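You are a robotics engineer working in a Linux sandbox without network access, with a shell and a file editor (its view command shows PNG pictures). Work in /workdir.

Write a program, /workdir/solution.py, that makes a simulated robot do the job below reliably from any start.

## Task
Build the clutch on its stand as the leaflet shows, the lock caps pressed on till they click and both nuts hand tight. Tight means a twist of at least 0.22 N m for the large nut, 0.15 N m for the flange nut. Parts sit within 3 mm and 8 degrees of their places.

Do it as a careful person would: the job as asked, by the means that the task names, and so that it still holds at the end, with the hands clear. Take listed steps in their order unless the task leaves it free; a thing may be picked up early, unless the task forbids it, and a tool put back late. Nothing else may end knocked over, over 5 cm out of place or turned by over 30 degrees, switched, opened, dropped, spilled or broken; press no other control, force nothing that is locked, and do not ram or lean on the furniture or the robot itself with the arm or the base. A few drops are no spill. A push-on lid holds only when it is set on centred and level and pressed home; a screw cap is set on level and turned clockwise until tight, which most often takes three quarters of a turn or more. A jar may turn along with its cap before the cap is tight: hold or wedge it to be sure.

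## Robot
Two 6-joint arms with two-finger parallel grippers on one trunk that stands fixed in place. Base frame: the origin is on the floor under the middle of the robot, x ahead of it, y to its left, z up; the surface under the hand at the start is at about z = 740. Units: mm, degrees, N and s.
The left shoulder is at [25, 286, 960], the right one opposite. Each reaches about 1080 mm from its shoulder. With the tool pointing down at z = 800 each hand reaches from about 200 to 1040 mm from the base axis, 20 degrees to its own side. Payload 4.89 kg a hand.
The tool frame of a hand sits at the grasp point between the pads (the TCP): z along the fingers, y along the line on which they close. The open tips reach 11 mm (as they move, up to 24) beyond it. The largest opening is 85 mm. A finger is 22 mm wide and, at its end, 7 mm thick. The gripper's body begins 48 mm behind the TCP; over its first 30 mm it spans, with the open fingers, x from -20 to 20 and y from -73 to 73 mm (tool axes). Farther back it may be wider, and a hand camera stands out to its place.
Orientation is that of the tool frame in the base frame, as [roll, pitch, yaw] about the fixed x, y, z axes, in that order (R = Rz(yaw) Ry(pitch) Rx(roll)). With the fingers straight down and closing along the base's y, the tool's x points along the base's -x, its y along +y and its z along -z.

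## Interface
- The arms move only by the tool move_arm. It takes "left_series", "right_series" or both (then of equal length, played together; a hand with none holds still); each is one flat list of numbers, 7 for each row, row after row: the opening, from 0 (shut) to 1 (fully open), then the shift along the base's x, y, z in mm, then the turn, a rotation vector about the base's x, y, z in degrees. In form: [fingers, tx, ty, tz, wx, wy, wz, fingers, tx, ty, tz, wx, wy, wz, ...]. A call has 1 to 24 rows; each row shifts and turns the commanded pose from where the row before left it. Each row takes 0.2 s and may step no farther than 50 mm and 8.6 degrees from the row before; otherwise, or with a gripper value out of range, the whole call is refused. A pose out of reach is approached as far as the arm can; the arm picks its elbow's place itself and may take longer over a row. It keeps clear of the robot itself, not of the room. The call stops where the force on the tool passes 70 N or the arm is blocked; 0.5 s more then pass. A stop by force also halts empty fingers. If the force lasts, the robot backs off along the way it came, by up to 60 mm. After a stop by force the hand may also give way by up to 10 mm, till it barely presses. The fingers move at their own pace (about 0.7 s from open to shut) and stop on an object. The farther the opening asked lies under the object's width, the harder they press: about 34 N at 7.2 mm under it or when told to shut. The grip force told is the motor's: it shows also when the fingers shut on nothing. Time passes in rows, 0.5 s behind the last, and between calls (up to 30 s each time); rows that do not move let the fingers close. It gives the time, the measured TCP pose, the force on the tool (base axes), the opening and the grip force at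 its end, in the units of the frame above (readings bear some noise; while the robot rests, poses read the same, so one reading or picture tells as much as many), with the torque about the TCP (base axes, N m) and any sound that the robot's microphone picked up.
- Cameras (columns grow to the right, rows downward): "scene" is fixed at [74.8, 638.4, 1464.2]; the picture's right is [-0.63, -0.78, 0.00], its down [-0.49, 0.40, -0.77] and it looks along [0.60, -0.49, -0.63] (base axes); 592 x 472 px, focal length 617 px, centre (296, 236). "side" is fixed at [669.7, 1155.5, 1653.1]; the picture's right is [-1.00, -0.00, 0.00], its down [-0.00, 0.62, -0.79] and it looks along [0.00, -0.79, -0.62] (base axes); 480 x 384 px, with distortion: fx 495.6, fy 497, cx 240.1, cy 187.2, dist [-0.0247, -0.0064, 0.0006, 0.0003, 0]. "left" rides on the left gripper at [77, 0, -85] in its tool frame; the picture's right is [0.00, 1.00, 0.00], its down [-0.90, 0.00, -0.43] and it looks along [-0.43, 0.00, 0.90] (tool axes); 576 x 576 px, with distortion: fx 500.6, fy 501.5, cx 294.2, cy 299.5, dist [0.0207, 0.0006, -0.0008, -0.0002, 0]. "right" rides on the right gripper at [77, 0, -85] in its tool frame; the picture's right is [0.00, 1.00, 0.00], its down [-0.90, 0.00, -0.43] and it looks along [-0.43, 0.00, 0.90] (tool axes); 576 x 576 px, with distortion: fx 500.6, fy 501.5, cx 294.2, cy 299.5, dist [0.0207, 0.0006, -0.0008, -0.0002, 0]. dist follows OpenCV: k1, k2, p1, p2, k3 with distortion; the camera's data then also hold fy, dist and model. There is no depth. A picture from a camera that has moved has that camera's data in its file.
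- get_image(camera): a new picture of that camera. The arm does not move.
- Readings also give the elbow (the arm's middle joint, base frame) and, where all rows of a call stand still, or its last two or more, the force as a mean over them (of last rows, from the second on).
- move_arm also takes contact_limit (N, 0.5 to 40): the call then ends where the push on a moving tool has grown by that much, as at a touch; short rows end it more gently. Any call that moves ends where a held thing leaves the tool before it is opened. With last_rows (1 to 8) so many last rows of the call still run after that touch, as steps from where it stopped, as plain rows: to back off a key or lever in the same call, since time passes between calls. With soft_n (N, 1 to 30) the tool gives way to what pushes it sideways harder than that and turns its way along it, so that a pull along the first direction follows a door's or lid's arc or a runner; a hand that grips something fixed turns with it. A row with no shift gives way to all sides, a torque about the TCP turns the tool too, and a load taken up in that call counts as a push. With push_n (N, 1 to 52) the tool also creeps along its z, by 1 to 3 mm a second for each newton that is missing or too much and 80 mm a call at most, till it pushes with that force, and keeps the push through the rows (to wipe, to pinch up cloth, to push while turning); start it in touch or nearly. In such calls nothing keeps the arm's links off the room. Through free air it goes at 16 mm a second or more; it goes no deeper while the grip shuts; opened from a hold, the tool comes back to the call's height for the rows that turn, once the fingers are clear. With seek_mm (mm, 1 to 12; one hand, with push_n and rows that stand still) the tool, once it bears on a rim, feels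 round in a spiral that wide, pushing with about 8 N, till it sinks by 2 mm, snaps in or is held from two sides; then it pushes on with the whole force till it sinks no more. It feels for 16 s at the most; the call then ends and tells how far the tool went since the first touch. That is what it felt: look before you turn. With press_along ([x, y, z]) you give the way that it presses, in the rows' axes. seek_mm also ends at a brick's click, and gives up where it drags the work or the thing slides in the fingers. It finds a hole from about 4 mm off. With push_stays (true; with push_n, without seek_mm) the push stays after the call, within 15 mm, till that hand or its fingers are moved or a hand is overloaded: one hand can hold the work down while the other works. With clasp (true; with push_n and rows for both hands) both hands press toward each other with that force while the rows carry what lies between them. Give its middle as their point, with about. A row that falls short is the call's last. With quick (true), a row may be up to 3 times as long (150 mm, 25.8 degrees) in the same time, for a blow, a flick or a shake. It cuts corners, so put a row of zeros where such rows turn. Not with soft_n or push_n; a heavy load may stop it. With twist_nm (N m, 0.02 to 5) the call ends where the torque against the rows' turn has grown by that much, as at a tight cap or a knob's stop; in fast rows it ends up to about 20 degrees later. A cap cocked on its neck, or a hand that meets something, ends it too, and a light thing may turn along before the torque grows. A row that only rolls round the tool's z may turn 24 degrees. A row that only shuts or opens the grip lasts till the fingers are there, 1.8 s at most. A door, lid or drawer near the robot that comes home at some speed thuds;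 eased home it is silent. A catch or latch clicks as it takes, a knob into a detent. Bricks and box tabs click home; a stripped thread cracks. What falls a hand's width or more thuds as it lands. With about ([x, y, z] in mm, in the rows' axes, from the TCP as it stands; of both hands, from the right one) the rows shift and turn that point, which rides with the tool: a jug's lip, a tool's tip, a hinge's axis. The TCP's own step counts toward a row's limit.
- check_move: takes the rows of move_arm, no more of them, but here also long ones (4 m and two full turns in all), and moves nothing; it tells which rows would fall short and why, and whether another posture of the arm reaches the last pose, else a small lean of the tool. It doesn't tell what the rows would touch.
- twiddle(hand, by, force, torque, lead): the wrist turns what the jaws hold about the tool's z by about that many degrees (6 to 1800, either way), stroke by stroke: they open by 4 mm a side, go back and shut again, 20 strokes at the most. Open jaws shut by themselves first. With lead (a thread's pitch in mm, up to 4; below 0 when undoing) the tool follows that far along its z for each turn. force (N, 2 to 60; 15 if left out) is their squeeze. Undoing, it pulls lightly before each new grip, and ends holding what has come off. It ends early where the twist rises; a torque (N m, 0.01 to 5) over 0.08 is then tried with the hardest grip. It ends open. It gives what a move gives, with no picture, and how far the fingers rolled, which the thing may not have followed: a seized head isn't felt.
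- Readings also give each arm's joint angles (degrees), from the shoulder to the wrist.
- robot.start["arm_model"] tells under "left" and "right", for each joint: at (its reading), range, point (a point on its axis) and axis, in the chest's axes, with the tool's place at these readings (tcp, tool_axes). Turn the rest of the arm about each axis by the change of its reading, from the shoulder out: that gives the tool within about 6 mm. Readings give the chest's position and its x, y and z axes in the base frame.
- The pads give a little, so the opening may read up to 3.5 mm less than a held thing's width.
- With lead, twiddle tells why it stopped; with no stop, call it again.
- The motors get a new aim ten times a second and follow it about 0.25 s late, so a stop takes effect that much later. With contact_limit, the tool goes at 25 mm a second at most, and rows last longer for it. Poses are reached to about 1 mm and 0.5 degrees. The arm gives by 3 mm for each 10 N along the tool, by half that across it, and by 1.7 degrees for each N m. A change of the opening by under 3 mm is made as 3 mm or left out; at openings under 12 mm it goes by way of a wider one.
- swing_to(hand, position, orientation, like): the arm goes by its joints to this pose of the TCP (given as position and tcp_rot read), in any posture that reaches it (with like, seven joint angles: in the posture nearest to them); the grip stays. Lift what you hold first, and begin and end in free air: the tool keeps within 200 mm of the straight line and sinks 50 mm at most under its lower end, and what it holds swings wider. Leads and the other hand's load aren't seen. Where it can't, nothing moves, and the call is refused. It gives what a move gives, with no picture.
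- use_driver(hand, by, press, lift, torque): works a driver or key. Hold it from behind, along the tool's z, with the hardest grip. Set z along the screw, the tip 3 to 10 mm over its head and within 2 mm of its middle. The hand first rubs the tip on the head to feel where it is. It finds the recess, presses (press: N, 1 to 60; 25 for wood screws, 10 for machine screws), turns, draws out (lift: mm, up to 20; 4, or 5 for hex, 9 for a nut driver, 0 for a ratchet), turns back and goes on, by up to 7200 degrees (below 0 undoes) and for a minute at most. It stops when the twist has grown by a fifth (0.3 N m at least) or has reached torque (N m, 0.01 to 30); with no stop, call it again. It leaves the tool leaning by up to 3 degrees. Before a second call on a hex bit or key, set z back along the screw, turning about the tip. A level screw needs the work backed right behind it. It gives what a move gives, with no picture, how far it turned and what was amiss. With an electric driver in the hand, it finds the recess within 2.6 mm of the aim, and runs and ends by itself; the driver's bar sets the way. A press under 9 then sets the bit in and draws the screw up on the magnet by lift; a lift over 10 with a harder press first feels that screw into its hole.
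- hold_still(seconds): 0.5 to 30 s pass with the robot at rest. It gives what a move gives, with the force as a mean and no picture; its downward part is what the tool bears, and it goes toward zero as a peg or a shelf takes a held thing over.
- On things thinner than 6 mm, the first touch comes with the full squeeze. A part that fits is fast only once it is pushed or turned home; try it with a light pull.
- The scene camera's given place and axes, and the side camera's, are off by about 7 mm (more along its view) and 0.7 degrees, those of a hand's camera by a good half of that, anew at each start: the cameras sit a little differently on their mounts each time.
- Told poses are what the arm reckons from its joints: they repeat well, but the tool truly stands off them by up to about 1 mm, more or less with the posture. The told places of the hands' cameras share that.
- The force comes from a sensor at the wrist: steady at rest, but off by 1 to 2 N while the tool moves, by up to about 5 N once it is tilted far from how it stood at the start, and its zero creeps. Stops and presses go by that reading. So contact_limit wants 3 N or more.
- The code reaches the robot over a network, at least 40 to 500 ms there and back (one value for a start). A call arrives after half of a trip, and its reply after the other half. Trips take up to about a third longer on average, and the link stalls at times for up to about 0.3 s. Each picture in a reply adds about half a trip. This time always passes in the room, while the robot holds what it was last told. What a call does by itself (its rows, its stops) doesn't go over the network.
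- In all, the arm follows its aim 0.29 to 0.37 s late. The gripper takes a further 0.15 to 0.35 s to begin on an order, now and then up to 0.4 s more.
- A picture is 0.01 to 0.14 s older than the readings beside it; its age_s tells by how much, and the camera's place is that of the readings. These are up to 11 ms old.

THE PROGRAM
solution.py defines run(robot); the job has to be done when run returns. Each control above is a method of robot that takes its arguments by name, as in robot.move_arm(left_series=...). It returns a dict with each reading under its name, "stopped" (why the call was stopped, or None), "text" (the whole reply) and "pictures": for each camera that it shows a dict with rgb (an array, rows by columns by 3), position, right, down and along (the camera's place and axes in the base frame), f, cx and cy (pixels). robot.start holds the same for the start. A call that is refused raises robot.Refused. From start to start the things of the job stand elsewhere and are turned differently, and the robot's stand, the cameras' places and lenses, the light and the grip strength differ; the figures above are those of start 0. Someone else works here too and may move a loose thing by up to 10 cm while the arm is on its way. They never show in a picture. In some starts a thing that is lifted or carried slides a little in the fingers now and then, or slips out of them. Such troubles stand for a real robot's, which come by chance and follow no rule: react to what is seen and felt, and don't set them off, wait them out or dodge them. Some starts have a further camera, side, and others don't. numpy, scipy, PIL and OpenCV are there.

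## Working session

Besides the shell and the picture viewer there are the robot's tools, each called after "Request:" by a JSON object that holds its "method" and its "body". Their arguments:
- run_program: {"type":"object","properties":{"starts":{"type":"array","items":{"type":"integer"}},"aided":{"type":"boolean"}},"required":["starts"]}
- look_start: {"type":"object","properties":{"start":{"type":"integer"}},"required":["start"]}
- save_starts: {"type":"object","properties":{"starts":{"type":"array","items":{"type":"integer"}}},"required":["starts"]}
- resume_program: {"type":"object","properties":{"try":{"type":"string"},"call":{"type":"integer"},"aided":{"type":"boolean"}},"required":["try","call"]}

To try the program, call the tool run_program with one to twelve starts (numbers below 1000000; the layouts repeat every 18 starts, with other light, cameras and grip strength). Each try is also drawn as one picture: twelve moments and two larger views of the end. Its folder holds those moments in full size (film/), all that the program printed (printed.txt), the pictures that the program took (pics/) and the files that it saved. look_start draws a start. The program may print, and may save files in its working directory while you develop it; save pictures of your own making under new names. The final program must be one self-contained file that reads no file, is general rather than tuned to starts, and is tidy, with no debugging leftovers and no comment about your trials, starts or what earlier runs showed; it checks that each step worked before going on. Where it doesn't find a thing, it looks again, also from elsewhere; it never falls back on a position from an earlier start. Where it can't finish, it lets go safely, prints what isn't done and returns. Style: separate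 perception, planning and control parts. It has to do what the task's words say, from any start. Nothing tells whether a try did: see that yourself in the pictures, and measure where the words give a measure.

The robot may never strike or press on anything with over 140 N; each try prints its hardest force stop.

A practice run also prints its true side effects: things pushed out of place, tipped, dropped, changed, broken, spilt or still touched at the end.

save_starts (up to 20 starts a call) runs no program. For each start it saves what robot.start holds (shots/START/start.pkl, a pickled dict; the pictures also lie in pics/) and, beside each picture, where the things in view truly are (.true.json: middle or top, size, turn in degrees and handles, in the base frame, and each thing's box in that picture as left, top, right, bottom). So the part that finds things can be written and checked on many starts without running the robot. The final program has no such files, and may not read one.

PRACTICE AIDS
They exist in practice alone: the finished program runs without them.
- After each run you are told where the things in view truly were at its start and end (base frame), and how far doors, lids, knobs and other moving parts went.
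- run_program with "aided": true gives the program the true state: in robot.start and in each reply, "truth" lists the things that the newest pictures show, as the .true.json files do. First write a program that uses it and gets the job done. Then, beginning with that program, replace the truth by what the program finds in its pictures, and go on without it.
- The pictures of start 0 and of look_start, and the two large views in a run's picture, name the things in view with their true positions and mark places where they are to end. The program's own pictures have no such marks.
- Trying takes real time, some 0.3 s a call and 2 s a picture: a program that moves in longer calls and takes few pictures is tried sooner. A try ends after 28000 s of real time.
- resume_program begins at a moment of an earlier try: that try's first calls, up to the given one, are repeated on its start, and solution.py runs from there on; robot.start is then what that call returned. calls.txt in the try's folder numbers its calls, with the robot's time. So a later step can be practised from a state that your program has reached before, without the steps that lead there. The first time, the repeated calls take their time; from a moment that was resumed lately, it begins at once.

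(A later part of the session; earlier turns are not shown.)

```bash
cd /workdir; cat runs/022_start0/log.txt | cut -c1-220; cat dev/hook.py; wc -l src/*
```

```text
  57   44 c24 board shoe parts board c(700.1 -280.8 750.77) yaw 0.1 tilt 0.0 s 0.67 mount [-1.92 -0.62 -6.4 ] offset [0. 0. 0.] bias [-0.1   0.29  0.27] 
shoe 0.78; shoe 0.76; shoe 0.71; spring 0.67; spring 0.62; spring 0.48; damper 0.75; damper 0.73; damper 0.72; lock cap 0.77; lock cap 0.72; lock cap 0.61
 120   99 c49 board drum parts board c(699.8 319.6 753.02) yaw -0.1 tilt 0.0 s 0.59 mount [ 3.07  0.67 -3.88] offset [-0.83 -0.57 -0.31] bias [-0.71 -0.05  0.52] 
shoe 0.78; shoe 0.76; shoe 0.71; spring 0.67; spring 0.62; spring 0.48; damper 0.75; damper 0.73; damper 0.72; lock cap 0.77; lock cap 0.72; lock cap 0.61; drum 0.74; drive plate 0.57; retaining ring 0.64; large nut 0.78
 120   99 c49 STEP 0 drive plate
 134  114 c53   rec [51, 53] drive plate c(782.2 247.8 776.82) yaw -0.1 tilt 0.0 s 0.70 d [-0.11  0.21  0.34] gap -3.4
 136  114 c53   take drive plate w 9 gap 10 cost 0.1 spare 3.0 lean 0 yaw 13 held [-0.   43.5  15.39]
 149  127 c59   hold 59 s 0.69 moved [0.17 0.09 0.04] [-0.14  0.15 -0.14] w 9.0
 149  127 c59   taken w 9.0
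 160  134 c63   hold 63 s 0.61 moved [ 0.45 -0.08 -0.05] [ 0.42 -0.12 -0.13] w 9.0
 160  134 c63   track [0.18 0.07] 0.00
 167  141 c65    send {'contact_limit': 6} p [665.08 -39.02 814.97] roll -5.4 F [-0.2 -0.7 -2.7] T [0.02 0.01 0.02] w 9.0 stopped in row 21 (left hand): the force on the tool changed by as much as was asked; the commande
 193  159 c66    send {'push_n': 10, 'seek_mm': 2.5} p [664.48 -40.42 802.57] roll -6.4 F [-1.6  5.2  6.4] T [0.1  0.01 0.08] w 9.0  {'the left tool went since the first touch': [-0.5, -1.4, -0.9]}
 193  159 c66   inserted [ 1.43 -1.69  0.1 ] F [-1.6  5.2  6.4]
 205  169 c72   track [-0.3   0.23] 0.00
 206  169 c72   rec [70, 72] drive plate c(687.1 -2.1 788.00) yaw 75.6 tilt 0.0 s 0.76 d [-0.27 -0.49 -0.17] gap -59.5
 206  169 c72 >> done: drive plate
 206  169 c72 STEP 1 large nut
 217  179 c76   rec [74, 76] large nut c(685.9 353.8 753.27) yaw 33.2 tilt 0.0 s 0.85 d [-0.27 -0.06 -0.02] gap -0.2
 218  179 c76   take large nut w 39 gap 10 cost 0.2 spare 3.5 lean 0 yaw 33 held [-0.    0.   20.34]
 230  191 c82   hold 82 s 0.81 moved [-0.06  0.04 -0.  ] [ 0.   -0.   -0.09] w 38.6
 230  191 c82   taken w 38.6
 244  200 c86   hold 86 s 0.84 moved [-0.08 -0.06 -0.  ] [ 0.   -0.   -0.04] w 38.6
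 244  200 c86   track [ 0.   -0.33] -0.08
 252  206 c88    send {'contact_limit': 6} p [687.78  -2.12 811.27] roll 158.9 F [-1.3 -0.6  1.4] T [ 0.11 -0.17  0.01] w 38.6 stopped in row 19 (left hand): the force on the tool changed by as much as was asked; the com
 252  206 c88   inserted [0.17 0.08 8.22] F [-1.3 -0.6  1.4]
 261  211 c89    send {'push_n': 5, 'twist_nm': 0.198} p [687.98  -1.72 810.07] roll -155.1 F [-3.9  2.   4.9] T [ 0.11 -0.04  0.06] w 38.6  
 278  225 c94    send {'push_n': 5, 'twist_nm': 0.198} p [687.48  -1.72 809.07] roll -154.9 F [-1.   2.   5.2] T [-0.12 -0.11  0.03] w 38.6  
 295  238 c99    send {'push_n': 5, 'twist_nm': 0.198} p [687.68  -2.12 806.87] roll -154.9 F [0.9 2.1 4. ] T [0.03 0.05 0.05] w 38.6  
 313  251 c104    send {'push_n': 5, 'twist_nm': 0.198} p [687.28  -1.92 805.47] roll -154.8 F [-2.7 -2.2  5.3] T [0.18 0.05 0.05] w 39.4  
 332  264 c109    send {'push_n': 5, 'twist_nm': 0.198} p [687.48  -2.12 804.27] roll -154.9 F [-1.1  0.9  4.9] T [ 0.07 -0.03  0.03] w 38.6  
 355  278 c114    send {'push_n': 5, 'twist_nm': 0.198} p [687.68  -1.92 804.27] roll -154.8 F [1.2 1.6 4.1] T [-0.06  0.07  0.04] w 38.6  
 377  293 c119    send {'push_n': 5, 'twist_nm': 0.198} p [687.38  -1.82 802.17] roll -154.7 F [-1.   1.4  7. ] T [-0.17  0.23  0.05] w 38.6  
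 392  303 c124    send {'push_n': 5, 'twist_nm': 0.198} p [687.48  -2.22 802.27] roll 85.2 F [-0.6 -0.1  0.8] T [ 0.2  -0.34 -0.46] w 39.4 stopped in row 6 (left hand): the torque grew by the amount asked; the commanded 
 402  311 c129    send {} p [687.78  -2.12 802.37] roll 145.5 F [-2.1 -1.2  0.9] T [0.04 0.11 0.11] w 39.4  
 404  312 c130    send {} p [687.78  -2.02 802.37] roll 145.0 F [-0.8 -0.5 -0.2] T [ 0.25 -0.12  0.36] w 38.6  
 404  312 c130 >>   tight at 0.47 N m
 417  324 c136   track [0.02 0.06] 1.36
 418  324 c136   rec [134, 136] drive plate c(686.8 -2.1 788.03) yaw 90.3 tilt 0.0 s 0.71 d [-0.27  0.26  0.03] gap -59.4
 419  324 c136   rec [134, 136] large nut c(687.4 -1.9 781.49) yaw 1.1 tilt 0.0 s 0.85 d [-0.   -0.   -0.68] gap -56.9
 419  324 c136 >> done: large nut
 419  324 c136 STEP 2 damper
 433  338 c141   rec [139, 141] damper c(717.0 -233.5 754.80) yaw -174.3 tilt 0.0 s 0.77 d [ 0.09  0.22 -0.4 ] gap 0.3
 434  338 c141   take damper w 12 gap 10 cost 0.0 spare 4.0 lean 0 yaw 6 held [ 0.01  0.   21.5 ]
 447  351 c147   hold 147 s 0.65 moved [0.11 0.12 0.  ] [ 0.  0. -0.] w 11.7
 447  351 c147   taken w 11.7
 458  359 c151   hold 151 s 0.61 moved [-0.02 -0.01  0.  ] [-0.  0.  0.] w 11.7
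 458  359 c151   track [ 0.32 -0.13] -0.00
 463  364 c154   inserted [-0.01  0.02 -0.06] F [-0.1 -0.1  0.6]
 474  374 c160   track [-0.06  0.14] 0.00
 475  374 c160   rec [158, 160] damper c(687.1 40.8 782.74) yaw 62.4 tilt 0.0 s 0.75 d [ 0.14 -0.23 -0.43] gap -11.7
 475  374 c160 >> done: damper
 475  374 c160 STEP 3 damper
 475  374 c160 >> cannot go on: enough
 479  381 c162 >> not done: damper, damper, shoe, shoe, shoe, spring, spring, spring, retaining ring, lock cap, lock cap, lock cap, spacer, drum, washer, flange nut
import pickle,time,os,sys,functools,io
np.set_printoptions(precision=2,suppress=True,linewidth=220)
_T0=time.time();_N=dict(call=0,pic=0,clock=0);_V=[]
def log(*a):
    with open('log.txt','a') as f: f.write('%4.0f %4.0f c%d '%(time.time()-_T0,_N['clock'],_N['call'])+' '.join(map(str,a))+'\n')
_print=print
def print(*a): log('>>',*a); (_print(*a) if not str(a[0]).startswith('done') else None)
def say(b): return '%s c(%.1f %.1f %.2f) yaw %.1f tilt %.1f s %.2f'%(b.kind.name,*b.centre,b.pose.yaw,b.pose.tilt,b.score) if b else 'None'
_KINDS={k.name:k for k in (*PARTS,*BOARDS,STAND,FINGER)}
def _b(b): return (b.kind.name,b.pose.p,b.pose.R,b.score)
def _B(t): return Body(_KINDS[t[0]],Pose(t[1],t[2]),t[3])
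def _after(cls,name):
    def deco(g):
        f=getattr(cls,name)
        @functools.wraps(f)
        def w(self,*a,**k):
            r=f(self,*a,**k);g(self,r,*a,**k);return r
        setattr(cls,name,w)
    return deco
class _Rob:
    def __init__(s,r): s.r=r;s.start=r.start;s.Refused=r.Refused
    def get_image(s,**k): _N['call']+=1;return s.r.get_image(**k)
    def move_arm(s,**k): _N['call']+=1;r=s.r.move_arm(**k);_N['clock']=r['clock'];s.last=r;return r
@_after(Arm,'_send')
def _(a,r,rows,**k):
    rep=a.robot.last
    if a.stopped or rep.get('heard') or 'push_n' in k or sys._getframe(3).f_code.co_name=='tighten':
        log('   send',{x:v for x,v in k.items() if x!='press_along'},'p',a.tool.p,'roll %.1f'%a.reach.posture(a.tool).roll,'F',a.force,'T',a.torque,'w',a.width,(a.stopped or '')[:100],{x:v for x,v in rep.items() if not x.startswith(('left','right','chest','stopped')) and x not in('text','clock','truth','pictures')} or '')
@_after(Arm,'look')
def _(a,v):
    v.n=_N['call'];j=_N.get('job');sc=j.scene;w=j.workers[a.side]
    pickle.dump(dict(jpg=cv2.imencode('.png',v.rgb)[1],lens=(v.focal,v.middle,v.distortion),pose=(v.pose.p,v.pose.R),tool=(a.tool.p,a.tool.R),width=a.width,mat=a.mat,side=a.side,why=[sys._getframe(i).f_code.co_name for i in(2,3)],
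        held=w.held and _b(w.held),scene=sc and [[_b(b) for b in L] for L in(sc.built,sc.boards,sc.loose)]),open('v%03d.pkl'%v.n,'wb'))
_rec=Scene.recognise
def _r(s,kind,centre,views,hints=()):
    b=_rec(s,kind,centre,views,hints)
    if hints: log('  rec',[v.n for v in views],say(b),'d',b.centre-hints[0].centre,'gap %.1f'%(b.skin[:,2]-s.ground(b.centre[None])[0]).min());pickle.dump(([v.n for v in views],_b(b),centre,[_b(h) for h in hints]),open('r%03d.pkl'%views[0].n,'wb'))
    return b
Scene.recognise=_r
@_after(Job,'find_board')
def _(j,r,w,way): log('board',say(j.scene.boards[-1]),'mount',w.arm.mount.p,'offset',w.arm.offset,'bias',w.arm.bias,'\n'+'; '.join('%s %.2f'%(b.kind.name,b.score) for b in j.scene.loose))
_take=Worker.take
def _t(w,g):
    log('  take',g.part.kind.name,'w %.0f gap %d cost %.1f spare %.1f lean %.0f yaw %.0f'%(g.width,g.gap,g.cost,g.spare,180-g.tool.tilt,yaw_and_lean(g.tool)[0]),'held',g.held.centre);_take(w,g);log('  taken w',w.arm.width)
Worker.take=_t
_mh=Worker.measure_hold
def _m(w,v):
    a=w.held;_mh(w,v);b=w.held;log('  hold',v.n,'s %.2f'%b.score,'moved',b.centre-a.centre,turn_vector(b.pose.R@a.pose.R.T),'w',w.arm.width);pickle.dump(([v.n],_b(w.load)),open('r%03d.pkl'%v.n,'wb'))
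Worker.measure_hold=_m
_tc=Scene.track_clutch
def _c(s,v,o=()):
    a=s.frame();_tc(s,v,o);b=s.frame();log('  track',(b.p-a.p)[:2],'%.2f'%(b.yaw-a.yaw))
Scene.track_clutch=_c
@_after(Worker,'insert')
def _(w,r,step,tw): log('  inserted',w.load.pose.p-(w.scene.frame(step.host)@step.seat).p,'F',w.arm.force)
def _save(j):
    S=dict(scene=[[_b(b) for b in L] for L in(j.scene.built,j.scene.boards,j.scene.loose)],level=j.scene.level,todo=len(j.to_do),side=j.worker.arm.side,
      arms={k:(w.arm.bias,w.arm.offset,(w.arm.mount.p,w.arm.mount.R),(w.arm.rig.p,w.arm.rig.R),w.arm.mat,w.arm.opening,w.arm.step_axes) for k,w in j.workers.items()},call=_N['call'])
    pickle.dump(S,open('s%02d.pkl'%(len(STEPS)-len(j.to_do)),'wb'));log('STEP',len(STEPS)-len(j.to_do),j.to_do[0].kind.name)
_co=Job.carry_out
def _o(j,step):
    _save(j)
    if len(STEPS)-len(j.to_do)>=UNTIL: raise Unfinished('enough')
    _co(j,step)
Job.carry_out=_o
RESUME=None;UNTIL=99
def run(robot):
    if RESUME: robot.start['pictures']=pickle.load(open('/workdir/shots/0/start.pkl','rb'))['pictures']
    j=_N['job']=Job(_Rob(robot))
    if RESUME:
        S=pickle.load(open('/workdir/runs/'+RESUME,'rb'));sc=j.scene=Scene(_B(S['scene'][0][0]));sc.level=S['level'];sc.built,sc.boards,sc.loose=[[_B(t) for t in L] for L in S['scene']]
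        j.to_do=j.to_do[-S['todo']:];j.worker=j.workers[S['side']];j.get_to_know_the_bench=lambda:None;_N['call']=S['call']
        for k,w in j.workers.items():
            a=w.arm;a.bias,a.offset,m,r,a.mat,a.opening,a.step_axes=S['arms'][k];a.mount=Pose(*m);a.rig=Pose(*r);a._take(robot.start);w.planner.scene=sc
    j.run()
   15 src/00_head.py
  108 src/10_geometry.py
  306 src/20_shapes.py
  174 src/22_parts.py
   41 src/24_steps.py
  242 src/30_vision.py
  262 src/32_finding.py
   64 src/40_reach.py
  257 src/42_planner.py
   90 src/50_control.py
  199 src/52_skills.py
  233 src/60_job.py
 1991 total
```

```bash
cd /workdir; cat src/50_control.py src/52_skills.py
```

```text
# ======================================================================================
# Control: one arm
# ======================================================================================

ROW_SECONDS, ROWS_IN_A_CALL = 0.2, 24
FINEST_STEPS = np.array([[1.0], [0.5]])     # of a shift and of a turn, in the levelled axes of the scene camera


class Arm:
    """An arm with its hand and camera. `tool` is the measured pose, from which every move is reckoned."""

    def __init__(self, robot, side):
        start = robot.start
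        self.robot, self.side = robot, side
        self.reach = Reach(start["arm_model"][side], Pose(start["chest position"], np.array(start["chest axes"]).T))
        self.step_axes = turn(Z * bearing(start["pictures"]["scene"]["along"]))
        self.bias = np.zeros(3)     # of the position readings against the camera's told place
        self.offset = np.zeros(3)   # of the other arm's reckoning against this one's
        self.mount = Pose()         # from the camera's told pose to its true one
        self.mat = MAT_TINT
        self.opening = FULL_OPENING
        self.heard = []
        self._take(start)
        self.rig = self.tool.inverse() @ told_pose(start["pictures"][side])

    def _take(self, reply):
        position, angles, force, torque, width = (reply[f"{self.side}_{name}"] for name in
                                                  ("position", "tcp_rot", "wrist_force", "torque", "grip_width"))
        self.tool = Pose(position - self.bias + self.offset, Rotation.from_euler("xyz", angles, degrees=True).as_matrix())
        self.force, self.torque, self.width = np.array(force, float), np.array(torque, float), float(width)
        self.stopped = reply.get("stopped")
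        if reply.get("heard"):
            self.heard.append(str(reply["heard"]))

    def _send(self, rows, **options):
        """Plays rows of a shift and a turn. Tells whether nothing stopped them."""
        for first in range(0, len(rows), ROWS_IN_A_CALL):
            series = [float(x) for row in rows[first:first + ROWS_IN_A_CALL] for x in (self.opening / FULL_OPENING, *row)]
            self._take(self.robot.move_arm(**{f"{self.side}_series": series}, **options))
            if self.stopped:
                return False
        return True

    @property
    def camera(self):
        """The camera's pose in the tool frame."""
        return self.rig @ self.mount

    def look(self):
        picture = self.robot.get_image(camera=self.side)["pictures"][self.side]
        told = told_pose(picture).moved(self.offset)
        self.tool = told @ self.rig.inverse()
        return View(picture, told, self.mount, finger_bodies(self.tool, self.width), self.mat)

    def learn_rig(self, tools, views):
        """Brings the readings and the camera's told poses to agree, from pairs of them at several yaws."""
        rows = np.vstack([np.hstack([tool.R, np.eye(3)]) for tool in tools] + [0.2 * np.eye(6)[3:]])
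        gaps = np.concatenate([view.told.p - tool.p for tool, view in zip(tools, views)] + [np.zeros(3)])
        solved = np.linalg.lstsq(rows, gaps, rcond=None)[0]
        turns = Rotation.from_matrix([tool.R.T @ view.told.R for tool, view in zip(tools, views)])
        self.rig, self.bias = Pose(solved[:3], turns.mean().as_matrix()), self.bias - solved[3:]

    def _rows(self, start, goal, speed):
        """The rows that lead from start to goal."""
        (yaw, lean), (end_yaw, end_lean) = self.reach.unwound(start), self.reach.unwound(goal)
        way = goal.p - start.p
        count = int(max(length(way) / (speed * ROW_SECONDS), (abs(end_yaw - yaw) + length(end_lean - lean)) / 8.1)) + 1
        turns = [hand_turn(yaw + share * (end_yaw - yaw), lean + share * (end_lean - lean))
                 for share in np.linspace(0, 1, count + 1)]
        return [np.r_[way / count, turn_vector(after @ before.T)] for before, after in zip(turns, turns[1:])]

    def move(self, *goals, speed=200, rest=0, **options):
        """Goes through the goals and stays for `rest` rows. Tells whether nothing stopped the arm."""
        rows = [row for start, goal in zip((self.tool, *goals), goals) for row in self._rows(start, goal, speed)]
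        if rows:
            total = np.sum(rows, 0).reshape(2, 3) @ self.step_axes
            rows[-1] += ((np.round(total / FINEST_STEPS) * FINEST_STEPS - total) @ self.step_axes.T).ravel()
        return self._send(rows + [np.zeros(6)] * rest, **options)

    def shift(self, way, **options):
        return self.move(self.tool.moved(way), **options)

    def roll(self, by, step, rest=0, **options):
        """Turns the hand clockwise about its axis, by `step` in each row at most."""
        count = int(np.ceil(abs(by) / step))
        return self._send([np.r_[0, 0, 0, self.tool.axis * by / count]] * count + [np.zeros(6)] * rest, **options)

    def grip(self, opening):
        self.opening = float(np.clip(opening, 0, FULL_OPENING))
        self.move(rest=2)
# ======================================================================================
# Control: what one arm can do in the scene
# ======================================================================================

class Setback(Exception):
    """Something did not go as planned; it may be tried again."""


class Worker:
    """An arm with its skills. `held` is the part between its fingers, in the tool frame."""

    def __init__(self, arm):
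        self.arm, self.planner = arm, Planner(arm.reach)
        self.held, self.grasp, self.held_width = None, None, 0.0

    @property
    def scene(self):
        return self.planner.scene

    @property
    def load(self):
        """The held part in the base frame."""
        return self.held.at(self.arm.tool @ self.held.pose)

    # ---- moving and looking ----------------------------------------------------------

    def check_hold(self):
        if self.held and self.arm.width < max(self.held_width - 2.5, 0.5 * self.held_width):
            raise Setback(f"the {self.held.kind.name} has slipped from the fingers")

    def go(self, *goals, slack=5, **options):
        unhindered = self.arm.move(*goals, **options)
        self.check_hold()
        if not unhindered or length(self.arm.tool.p - goals[-1].p) > slack:
            raise Setback("the arm did not get where it was sent")

    def travel(self, goal, height=TRAVEL_HEIGHT):
        """Goes up, across and down, and comes to rest."""
        self.go(self.planner.lifted(self.arm.tool, height), self.planner.lifted(goal, height), goal, rest=3)

    def descend_to(self, goal, width, least=0.0, without=None):
        """Travels to a pose among other things, and feels its way where it comes close to them."""
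        room = max(least, headroom(self.planner.obstacles(goal.p, without), goal, width, 0, 8) + 8)
        self.travel(goal.moved(Z * room))
        if room:
            self.go(goal, speed=50, rest=1, contact_limit=8)

    def park(self):
        self.travel(self.planner.parking())

    def look_at(self, point, distance=CLOSE, count=2):
        self.arm.opening = FULL_OPENING
        roll = self.arm.reach.posture(self.arm.tool).roll
        views = []
        for tool in sorted(self.planner.vantages(self.arm.camera, point, distance, count),
                           key=lambda tool: abs(self.arm.reach.posture(tool).roll - roll)):
            self.travel(tool, LOOK_HEIGHT)
            views.append(self.arm.look())
        return views

    # ---- taking and leaving ----------------------------------------------------------

    def take(self, grasp):
        """Closes the fingers on a part, after a last look that it still lies there."""
        arm, part, name = self.arm, grasp.part, grasp.part.kind.name
        arm.opening = grasp.width + grasp.gap
        self.descend_to(grasp.tool @ Pose(-Z * STANDOFF), arm.opening)
        seen = fit(part, [arm.look()], self.scene.bodies(part), Belief(part.pose, (2, 2, 0.01), (0.01, 0.01, 3)))
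        if seen.score < min(FAINT, 0.6 * part.score) or length(seen.centre - part.centre) > 2:
            raise Setback(f"the {name} is not where it was")
        goal = seen.pose @ grasp.held.pose.inverse()
        self.go(goal @ Pose(-Z * (STANDOFF - 5)), speed=25)
        self.planner.failed.append(grasp.tool)
        arm.move(goal, speed=20, contact_limit=7)
        short = (goal.p - arm.tool.p) @ goal.axis
        if short > grasp.spare + 1:
            raise Setback(f"the fingers met something on their way to the {name}")
        arm.grip(grasp.width - part.kind.squeeze)
        if not max(grasp.width - 3.2, 1) < arm.width < grasp.width + 2.5:
            arm.grip(grasp.width + grasp.gap)
            raise Setback(f"the fingers did not close on the {name}")
        self.planner.failed.pop()
        view = arm.look()
        expected = arm.tool @ grasp.held.pose.moved(arm.tool.local(goal.p) * (1, 0, 1))
        self.held, self.grasp, self.held_width = part.at(arm.tool.inverse() @ expected), grasp, arm.width
        self.measure_hold(view)

    def measure_hold(self, view):
        seen = fit_in_hand(self.load, view, self.arm.tool)
        self.held = seen.at(self.arm.tool.inverse() @ seen.pose)

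    def lift(self):
        self.scene.forget(self.grasp.part)
        self.go(self.arm.tool.moved(Z * 22), speed=25, contact_limit=16)

    def let_go(self):
        """Opens the fingers a little and draws them off the part."""
        self.arm.grip(max(self.grasp.width, self.arm.width) + RELEASE_GAP)
        self.held = None
        self.go(self.arm.tool.moved(30 * (Z if self.arm.tool.tilt > 140 else -self.arm.tool.axis)), speed=50)

    def set_down(self, tool):
        """Leaves the held part on the ground; `tool` is the pose in which it touches."""
        self.travel(tool.moved(Z * 22))
        self.arm.move(tool.moved(-Z * 0.5), speed=12, contact_limit=5)
        self.check_hold()
        part = self.load
        self.let_go()
        self.scene.refuted.clear()
        self.scene.loose.append(Body(part.kind, part.pose, 1.0))

    # ---- building --------------------------------------------------------------------

    def height_over(self, step):
        return self.load.pose.p[2] - (self.scene.frame(step.host) @ step.seat).p[2]

    def lean_to(self, point):
        """Makes up for the arm's coarse steps: leans the hand a little, to bring a small part over the point."""
        tool, foot = self.arm.tool, self.load.pose.p
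        if self.held.shape.radius < 14:
            lean = swing(unit(foot - tool.p), unit(foot + flat(point - foot) - tool.p))
            self.go(tool.turned(unit(lean) * min(length(lean), 14 / self.held.shape.radius), tool.p))

    def insert(self, step, twist):
        """Brings the held part on to its pin or shaft, so far that it may be let go."""
        arm = self.arm

        def seat():
            return self.scene.frame(step.host) @ step.seat @ twist

        def tool_at(height):
            return (seat() @ self.held.pose.inverse()).moved(Z * height)

        self.descend_to(tool_at(step.lead + 10), self.grasp.width, least=10)
        for _ in range(3):
            view = arm.look()
            self.measure_hold(view)
            self.scene.track_clutch([view], [self.load])
            room = headroom(self.planner.obstacles(tool_at(0).p), tool_at(0), self.grasp.width, RELEASE_GAP, 1.0)
            if room > step.slack + 0.5 or not arm.reach.allows(tool_at(0)):
                raise Setback(f"the {step.kind.name} has shifted in the fingers")
            self.go(tool_at(step.lead + 6), speed=25, rest=1)
            self.lean_to(seat().p)
            arm.shift(Z * (max(room, step.thread - 1, 0) - 0.7 - self.height_over(step)), speed=15, contact_limit=6)
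            self.check_hold()
            if self.height_over(step) > step.slack:
                arm.move(rest=4, push_n=10, seek_mm=2.5, press_along=[0, 0, -1])
                self.check_hold()
            if self.height_over(step) <= step.slack:
                return
            self.go(arm.tool.moved(Z * (step.lead + 10 - self.height_over(step))), speed=25, rest=2, contact_limit=25)
        raise Setback(f"the {step.kind.name} does not go on")

    def press(self, part, step):
        """Presses a part home with the shut fingers. Tells whether it clicked."""
        arm, point = self.arm, part.pose @ step.press
        outward = unit(flat(point - self.scene.stand.centre))
        tool = min((Pose(point - 1.5 * outward + Z * tip_reach(0), hand_turn(bearing(outward) + quarter))
                    for quarter in (-90, 90)), key=self.planner.strain)
        arm.opening = 0
        self.descend_to(tool.moved(Z * 4), 0, least=10)
        for force in (16, 24, 32) if step.click else (12,):
            arm.move(rest=8, push_n=force)
            if "snap" in " ".join(arm.heard):
                break
        self.go(arm.tool.moved(Z * 30), speed=50, slack=15)
        return "snap" in " ".join(arm.heard)

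    def regrip(self):
        """Takes the held nut anew, centred on the shaft, with the wrist wound back as far as it goes."""
        arm, nut = self.arm, self.load
        arm.grip(self.grasp.width * 1.16 + 5)
        back = 60 * ((160 - arm.reach.posture(arm.tool).roll) // 60)
        if back > 0:
            arm.roll(-back, 23)
        height = nut.pose.p[2] + self.grasp.held.pose.p[2]
        arm.move(Pose(flat(self.scene.stand.pose.p) + Z * height, hand_turn(yaw_and_lean(arm.tool)[0])), speed=25)
        self.held = self.grasp.held.at(self.grasp.held.pose.moved(Z * (arm.tool.p[2] - height)))
        arm.grip(0)

    def screw(self, step):
        """Runs the held nut down its thread and tightens it. Tells whether it is tight."""
        arm = self.arm
        for _ in range(14):
            free = arm.roll(max(15, arm.reach.posture(arm.tool).roll + 155), 15, push_n=5, twist_nm=0.6 * step.torque)
            self.regrip()
            if not free and self.height_over(step) < 2.5 and self.tighten(step.torque):
                return True
        return False

    def tighten(self, torque):
        """Turns on in small steps till the nut bears the torque at rest."""
        arm, before = self.arm, self.arm.torque[2]
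        for _ in range(60):
            arm.roll(1.0, 1.0, rest=2)
            if arm.torque[2] - before >= torque:
                print(f"  tight at {arm.torque[2] - before:.2f} N m")
                return True
        return False
```

```bash
cd /workdir; cat src/60_job.py src/24_steps.py
```

```text
# ======================================================================================
# The job
# ======================================================================================

TRIES = 8           # for each step
SEATED = 2.3        # how far any point of a part may be off its place


class Unfinished(Exception):
    """The job cannot go on."""


class Job:
    def __init__(self, robot):
        self.workers = {side: Worker(Arm(robot, side)) for side in ("left", "right")}
        self.worker = self.workers["right"]
        self.scene = None
        self.to_do = list(STEPS)

    def run(self):
        try:
            self.get_to_know_the_bench()
            while self.to_do:
                self.carry_out(self.to_do[0])
                print(f"done: {self.to_do.pop(0).kind.name}")
        except (Unfinished, Setback) as why:
            print(f"cannot go on: {why}")
            self.recover()
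        with suppress(Setback):
            self.worker.park()
        print("not done: " + ", ".join(step.kind.name for step in self.to_do) if self.to_do else "the clutch is built")

    def use(self, side):
        """Hands the bench over to one arm."""
        if self.worker is not self.workers[side]:
            self.worker.park()
            self.worker = self.workers[side]
        return self.worker

    def worker_at(self, point):
        aside = point[1] - self.scene.stand.centre[1]
        return self.worker if abs(aside) < 60 else self.use("left" if aside > 0 else "right")

    # ---- finding things --------------------------------------------------------------

    def get_to_know_the_bench(self):
        for side, way in (("right", -Y), ("left", Y)):
            worker = self.use(side)
            stand = self.calibrate(worker)
            worker.planner.scene = self.scene = self.scene or Scene(stand)
            worker.arm.offset = self.scene.stand.pose.p - stand.pose.p
            self.find_board(worker, way)

    def calibrate(self, worker):
        """Finds the stand with one arm's camera, and from several sides of it how that camera is mounted."""
        arm, planner = worker.arm, worker.planner
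        places = [self.scene.stand.pose.p] if self.scene else []
        for place in places + [np.array([x, y, planner.level]) for y in (0, 250, -250) for x in (640, 450, 820)]:
            for view in worker.look_at(place, FAR, 1):
                view.mat = arm.mat = view.mat_tint()
                stand = find_stand(view, planner.level)
                if not stand:
                    continue
                tools, views = [], []
                for tool in planner.round_the_stand(arm.camera, stand):
                    worker.travel(tool, LOOK_HEIGHT)
                    tools.append(arm.tool)
                    views.append(arm.look())
                found = calibrate(views, stand)
                if found:
                    arm.learn_rig(tools, views)
                    arm.mount = found[0]
                    return found[1]
        raise Unfinished("the stand is not to be seen")

    def find_board(self, worker, way):
        """Finds the board on one side of the stand, and the parts around it."""
        scene = self.scene
        for ahead, aside in product((0, -130, 130), (260, 400)):
            for view in worker.look_at(scene.stand.pose.p + ahead * X + aside * way, FAR, 1):
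                board = find_board(view, scene.level)
                if not board or (board.centre - scene.stand.centre) @ way < 0:
                    continue
                views = [view for place in quarters(board) for view in worker.look_at(place, MIDDLING, 1)]
                board = max((fit_level(Body(kind, board.pose), views) for kind in BOARDS), key=lambda body: body.score)
                if board.score > 0.3:
                    scene.boards.append(board)
                    scene.search(views, [kind for kind in PARTS if home_of(kind) is board.kind])
                    return
        raise Unfinished("a parts board is not to be seen")

    def sweeps(self, kind):
        """Lists of places to look at for a missing part, the likeliest first."""
        scene = self.scene
        boards = sorted(scene.boards, key=lambda board: board.kind is not home_of(kind))
        yield from ([body.centre * (1, 1, 0) + Z * scene.level] for body in scene.lost[::-1] if body.kind is kind)
        yield quarters(boards[0])
        yield scene.stand.centre + polar(70, np.arange(45, 360, 90))
        yield quarters(boards[1])
        yield grid(scene.area.min(0) - 30, scene.area.max(0) + 100, 170, scene.level)

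    def locate(self, kind):
        """A loose part of the kind, measured from close by."""
        scene = self.scene
        for bar in (SURE, FAINT):
            scene.refuted.clear()
            sweeps = self.sweeps(kind)
            while True:
                while scene.parts(kind):
                    part = self.inspect(scene.parts(kind)[0], bar)
                    if part:
                        return part
                places = next(sweeps, None)
                if places is None:
                    break
                for place in places:
                    if not scene.parts(kind):
                        scene.search(self.worker_at(place).look_at(place, MIDDLING), [kind])
        raise Unfinished(f"no {kind.name} is to be seen")

    def inspect(self, part, bar=FAINT):
        """Looks at a part and its neighbours from close by. Returns it if it is there."""
        scene = self.scene
        views = self.worker_at(part.centre).look_at(part.centre)
        scene.forget(part)
        scene.review(views)
        seen = scene.recognise(part.kind, part.centre, views, [part]) if views else None
        if not (seen and seen.score > bar and scene.admit(seen)):
            scene.refuted.append(part)
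            scene.lost.append(part)
        scene.search(views)
        return seen if seen in scene.loose else None

    # ---- building --------------------------------------------------------------------

    def put_aside(self, part):
        """Moves a part to a free spot, and stands it up as far as one grasp allows. Tells whether there was a way."""
        worker = self.worker
        planner = worker.planner
        grasps = sorted(planner.grasps(part), key=lambda grasp: grasp.cost + planner.righting(grasp.held, grasp.width)[0])
        for grasp in islice(filter(planner.open_above, grasps), 10):
            tool = planner.to_set_down(grasp.held, grasp.width, part.centre)
            if tool:
                print(f"  laying the {part.kind.name} down anew")
                worker.take(grasp)
                worker.lift()
                worker.set_down(planner.to_set_down(worker.held, grasp.width, part.centre) or tool)
                return True
        return False

    def fetch(self, step):
        """Takes a part for the step in a way in which it can go on. Returns how it will be turned against its seat."""
        for _ in range(6):
            part = self.locate(step.kind)
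            planner = self.worker.planner
            hindrances = [other for other in self.scene.loose if other is not part and other.covers(part)]
            plan = None if hindrances else planner.to_seat(planner.grasps(part), step)
            if plan:
                self.worker.take(plan[0])
                self.worker.lift()
                return plan[1]
            if hindrances or not self.put_aside(part):
                hindrances = hindrances or [other for other in self.scene.loose if other is not part and other.near(part, 20)]
                if not any(seen and self.put_aside(seen) for seen in map(self.inspect, hindrances)):
                    break
        raise Setback(f"there is no way to take the {step.kind.name}")

    def look_at_seat(self, step):
        """The step's part if it is at or over its seat."""
        scene = self.scene
        views = self.worker.look_at(scene.frame(step.host) @ step.seat @ step.kind.shape.centre)
        scene.track_clutch(views, [Body(step.kind, scene.frame(step.host) @ step.seat)])
        if step.kind is LARGE_NUT:
            scene.refit_plate(views)
        seated = Body(step.kind, scene.frame(step.host) @ step.seat)
        hints = [seated.at(seated.pose.moved(Z * height)) for height in np.arange(0, min(step.lead, 26) + 1, 2.5)]
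        part = scene.recognise(step.kind, seated.centre, views, hints)
        return part if part.score > FAINT + 0.07 else None

    def carry_out(self, step):
        part, fast = None, not (step.click or step.torque)
        for worker in self.workers.values():
            worker.arm.heard.clear()
        for _ in range(TRIES):
            try:
                if part is None:
                    twist = self.fetch(step)
                    self.worker.insert(step, twist)
                elif step.torque:
                    self.worker.take(self.worker.planner.grasps(part)[0])
                else:
                    fast = self.worker.press(part, step) or fast
                if step.torque:
                    fast = self.worker.screw(step)
                if self.worker.held:
                    self.worker.let_go()
            except Setback as why:
                print(f"  {why}")
                self.recover()
            part = self.look_at_seat(step)
            if part:
                seat = self.scene.frame(step.host) @ step.seat
                if fast and step.misfit(part, seat) < SEATED:
                    self.scene.built.append(part)
                    return
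                over = step.misfit(part, seat.moved(Z * (part.pose.p - seat.p)[2])) < SEATED
                if not (over and (step.torque or step.press is not None)):
                    print(f"  the {step.kind.name} does not sit right")
                    self.scene.loose.append(Body(part.kind, part.pose, 1.0))
                    part = None
        raise Unfinished(f"the {step.kind.name} would not go on")

    def recover(self):
        """Frees the hand: sets down what it still holds, or notes where that was lost."""
        worker, arm = self.worker, self.worker.arm
        if worker.held:
            try:
                worker.check_hold()
                arm.shift(Z * 25, speed=25, contact_limit=25)
                tool = worker.planner.to_set_down(worker.held, worker.grasp.width, arm.tool.p)
                if tool and not arm.stopped:
                    worker.set_down(tool)
            except Setback:
                pass
        if worker.held:
            self.scene.lost.append(worker.load)
            arm.grip(worker.grasp.width + RELEASE_GAP)
            worker.held = None
        arm.shift(-arm.tool.axis * 25, speed=25)


def run(robot):
    Job(robot).run()
# ======================================================================================
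# Models: the steps of the leaflet
# ======================================================================================

@dataclass(eq=False)
class Step:
    """A part and its seat. Heights count from that seat."""
    kind: Kind
    host: Kind                  # the seat is given from the foot of this one's axis
    seat: Pose
    lead: float                 # the height at which the part meets its pin or shaft
    slack: float                # the height from which it may be let go
    thread: float = 0.0         # the height from which it is screwed down
    torque: float = 0.0         # in N m, to which it is tightened
    press: np.ndarray = None    # where the part may be pressed home
    click: bool = False         # whether it has to be
    rolls: tuple = (0,)         # turns about its x with which it may go on

    def misfit(self, part, seat):
        """How far any point of the part is from its place."""
        yaw, period = part.pose.yaw - seat.yaw, part.kind.period
        if self.host is PLATE and period:
            yaw -= wrap(yaw, period)
        return length(part.skin - seat @ upright((0, 0, 0), yaw) @ part.shape.skin).max()


STEPS = [
    Step(PLATE, STAND, Pose(Z * 34.2), 59.5, 8),
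    Step(LARGE_NUT, STAND, Pose(Z * 37.3), 56.5, 11.5, thread=8.3, torque=0.33),
    *(Step(DAMPER, PLATE, Pose(polar(DAMPER_CIRCLE, third, 37.3)), 11.5, 6, press=Z * 12) for third in THIRDS),
    *(Step(SHOE, PLATE, upright(Z * 37.4, SHOE_ANGLE + third), 25.2, 11, press=polar(43, 0, 16)) for third in THIRDS),
    *(Step(SPRING, PLATE, upright(polar(25.4, SHOE_ANGLE + 60 + third, 58.7), SHOE_ANGLE + 150 + third), 5.5, 3,
           rolls=(0, -10, 10)) for third in THIRDS),
    Step(RING, PLATE, upright(Z * 54.2, PIVOT_ANGLE), 8.3, 4.5),
    *(Step(CAP, PLATE, Pose(polar(PIVOT_CIRCLE, PIVOT_ANGLE + third, 56.5)), 6.0, 5.1, press=Z * 8, click=True)
      for third in THIRDS),
    Step(SPACER, STAND, Pose(Z * 47.5), 46, 25),
    Step(DRUM, STAND, upright(Z * 35.7, 30), 28, 6),
    Step(WASHER, STAND, Pose(Z * 80.8), 12.7, 6),
    Step(FLANGE_NUT, STAND, Pose(Z * 84.0), 9.5, 10.5, thread=8.0, torque=0.24),
]
```

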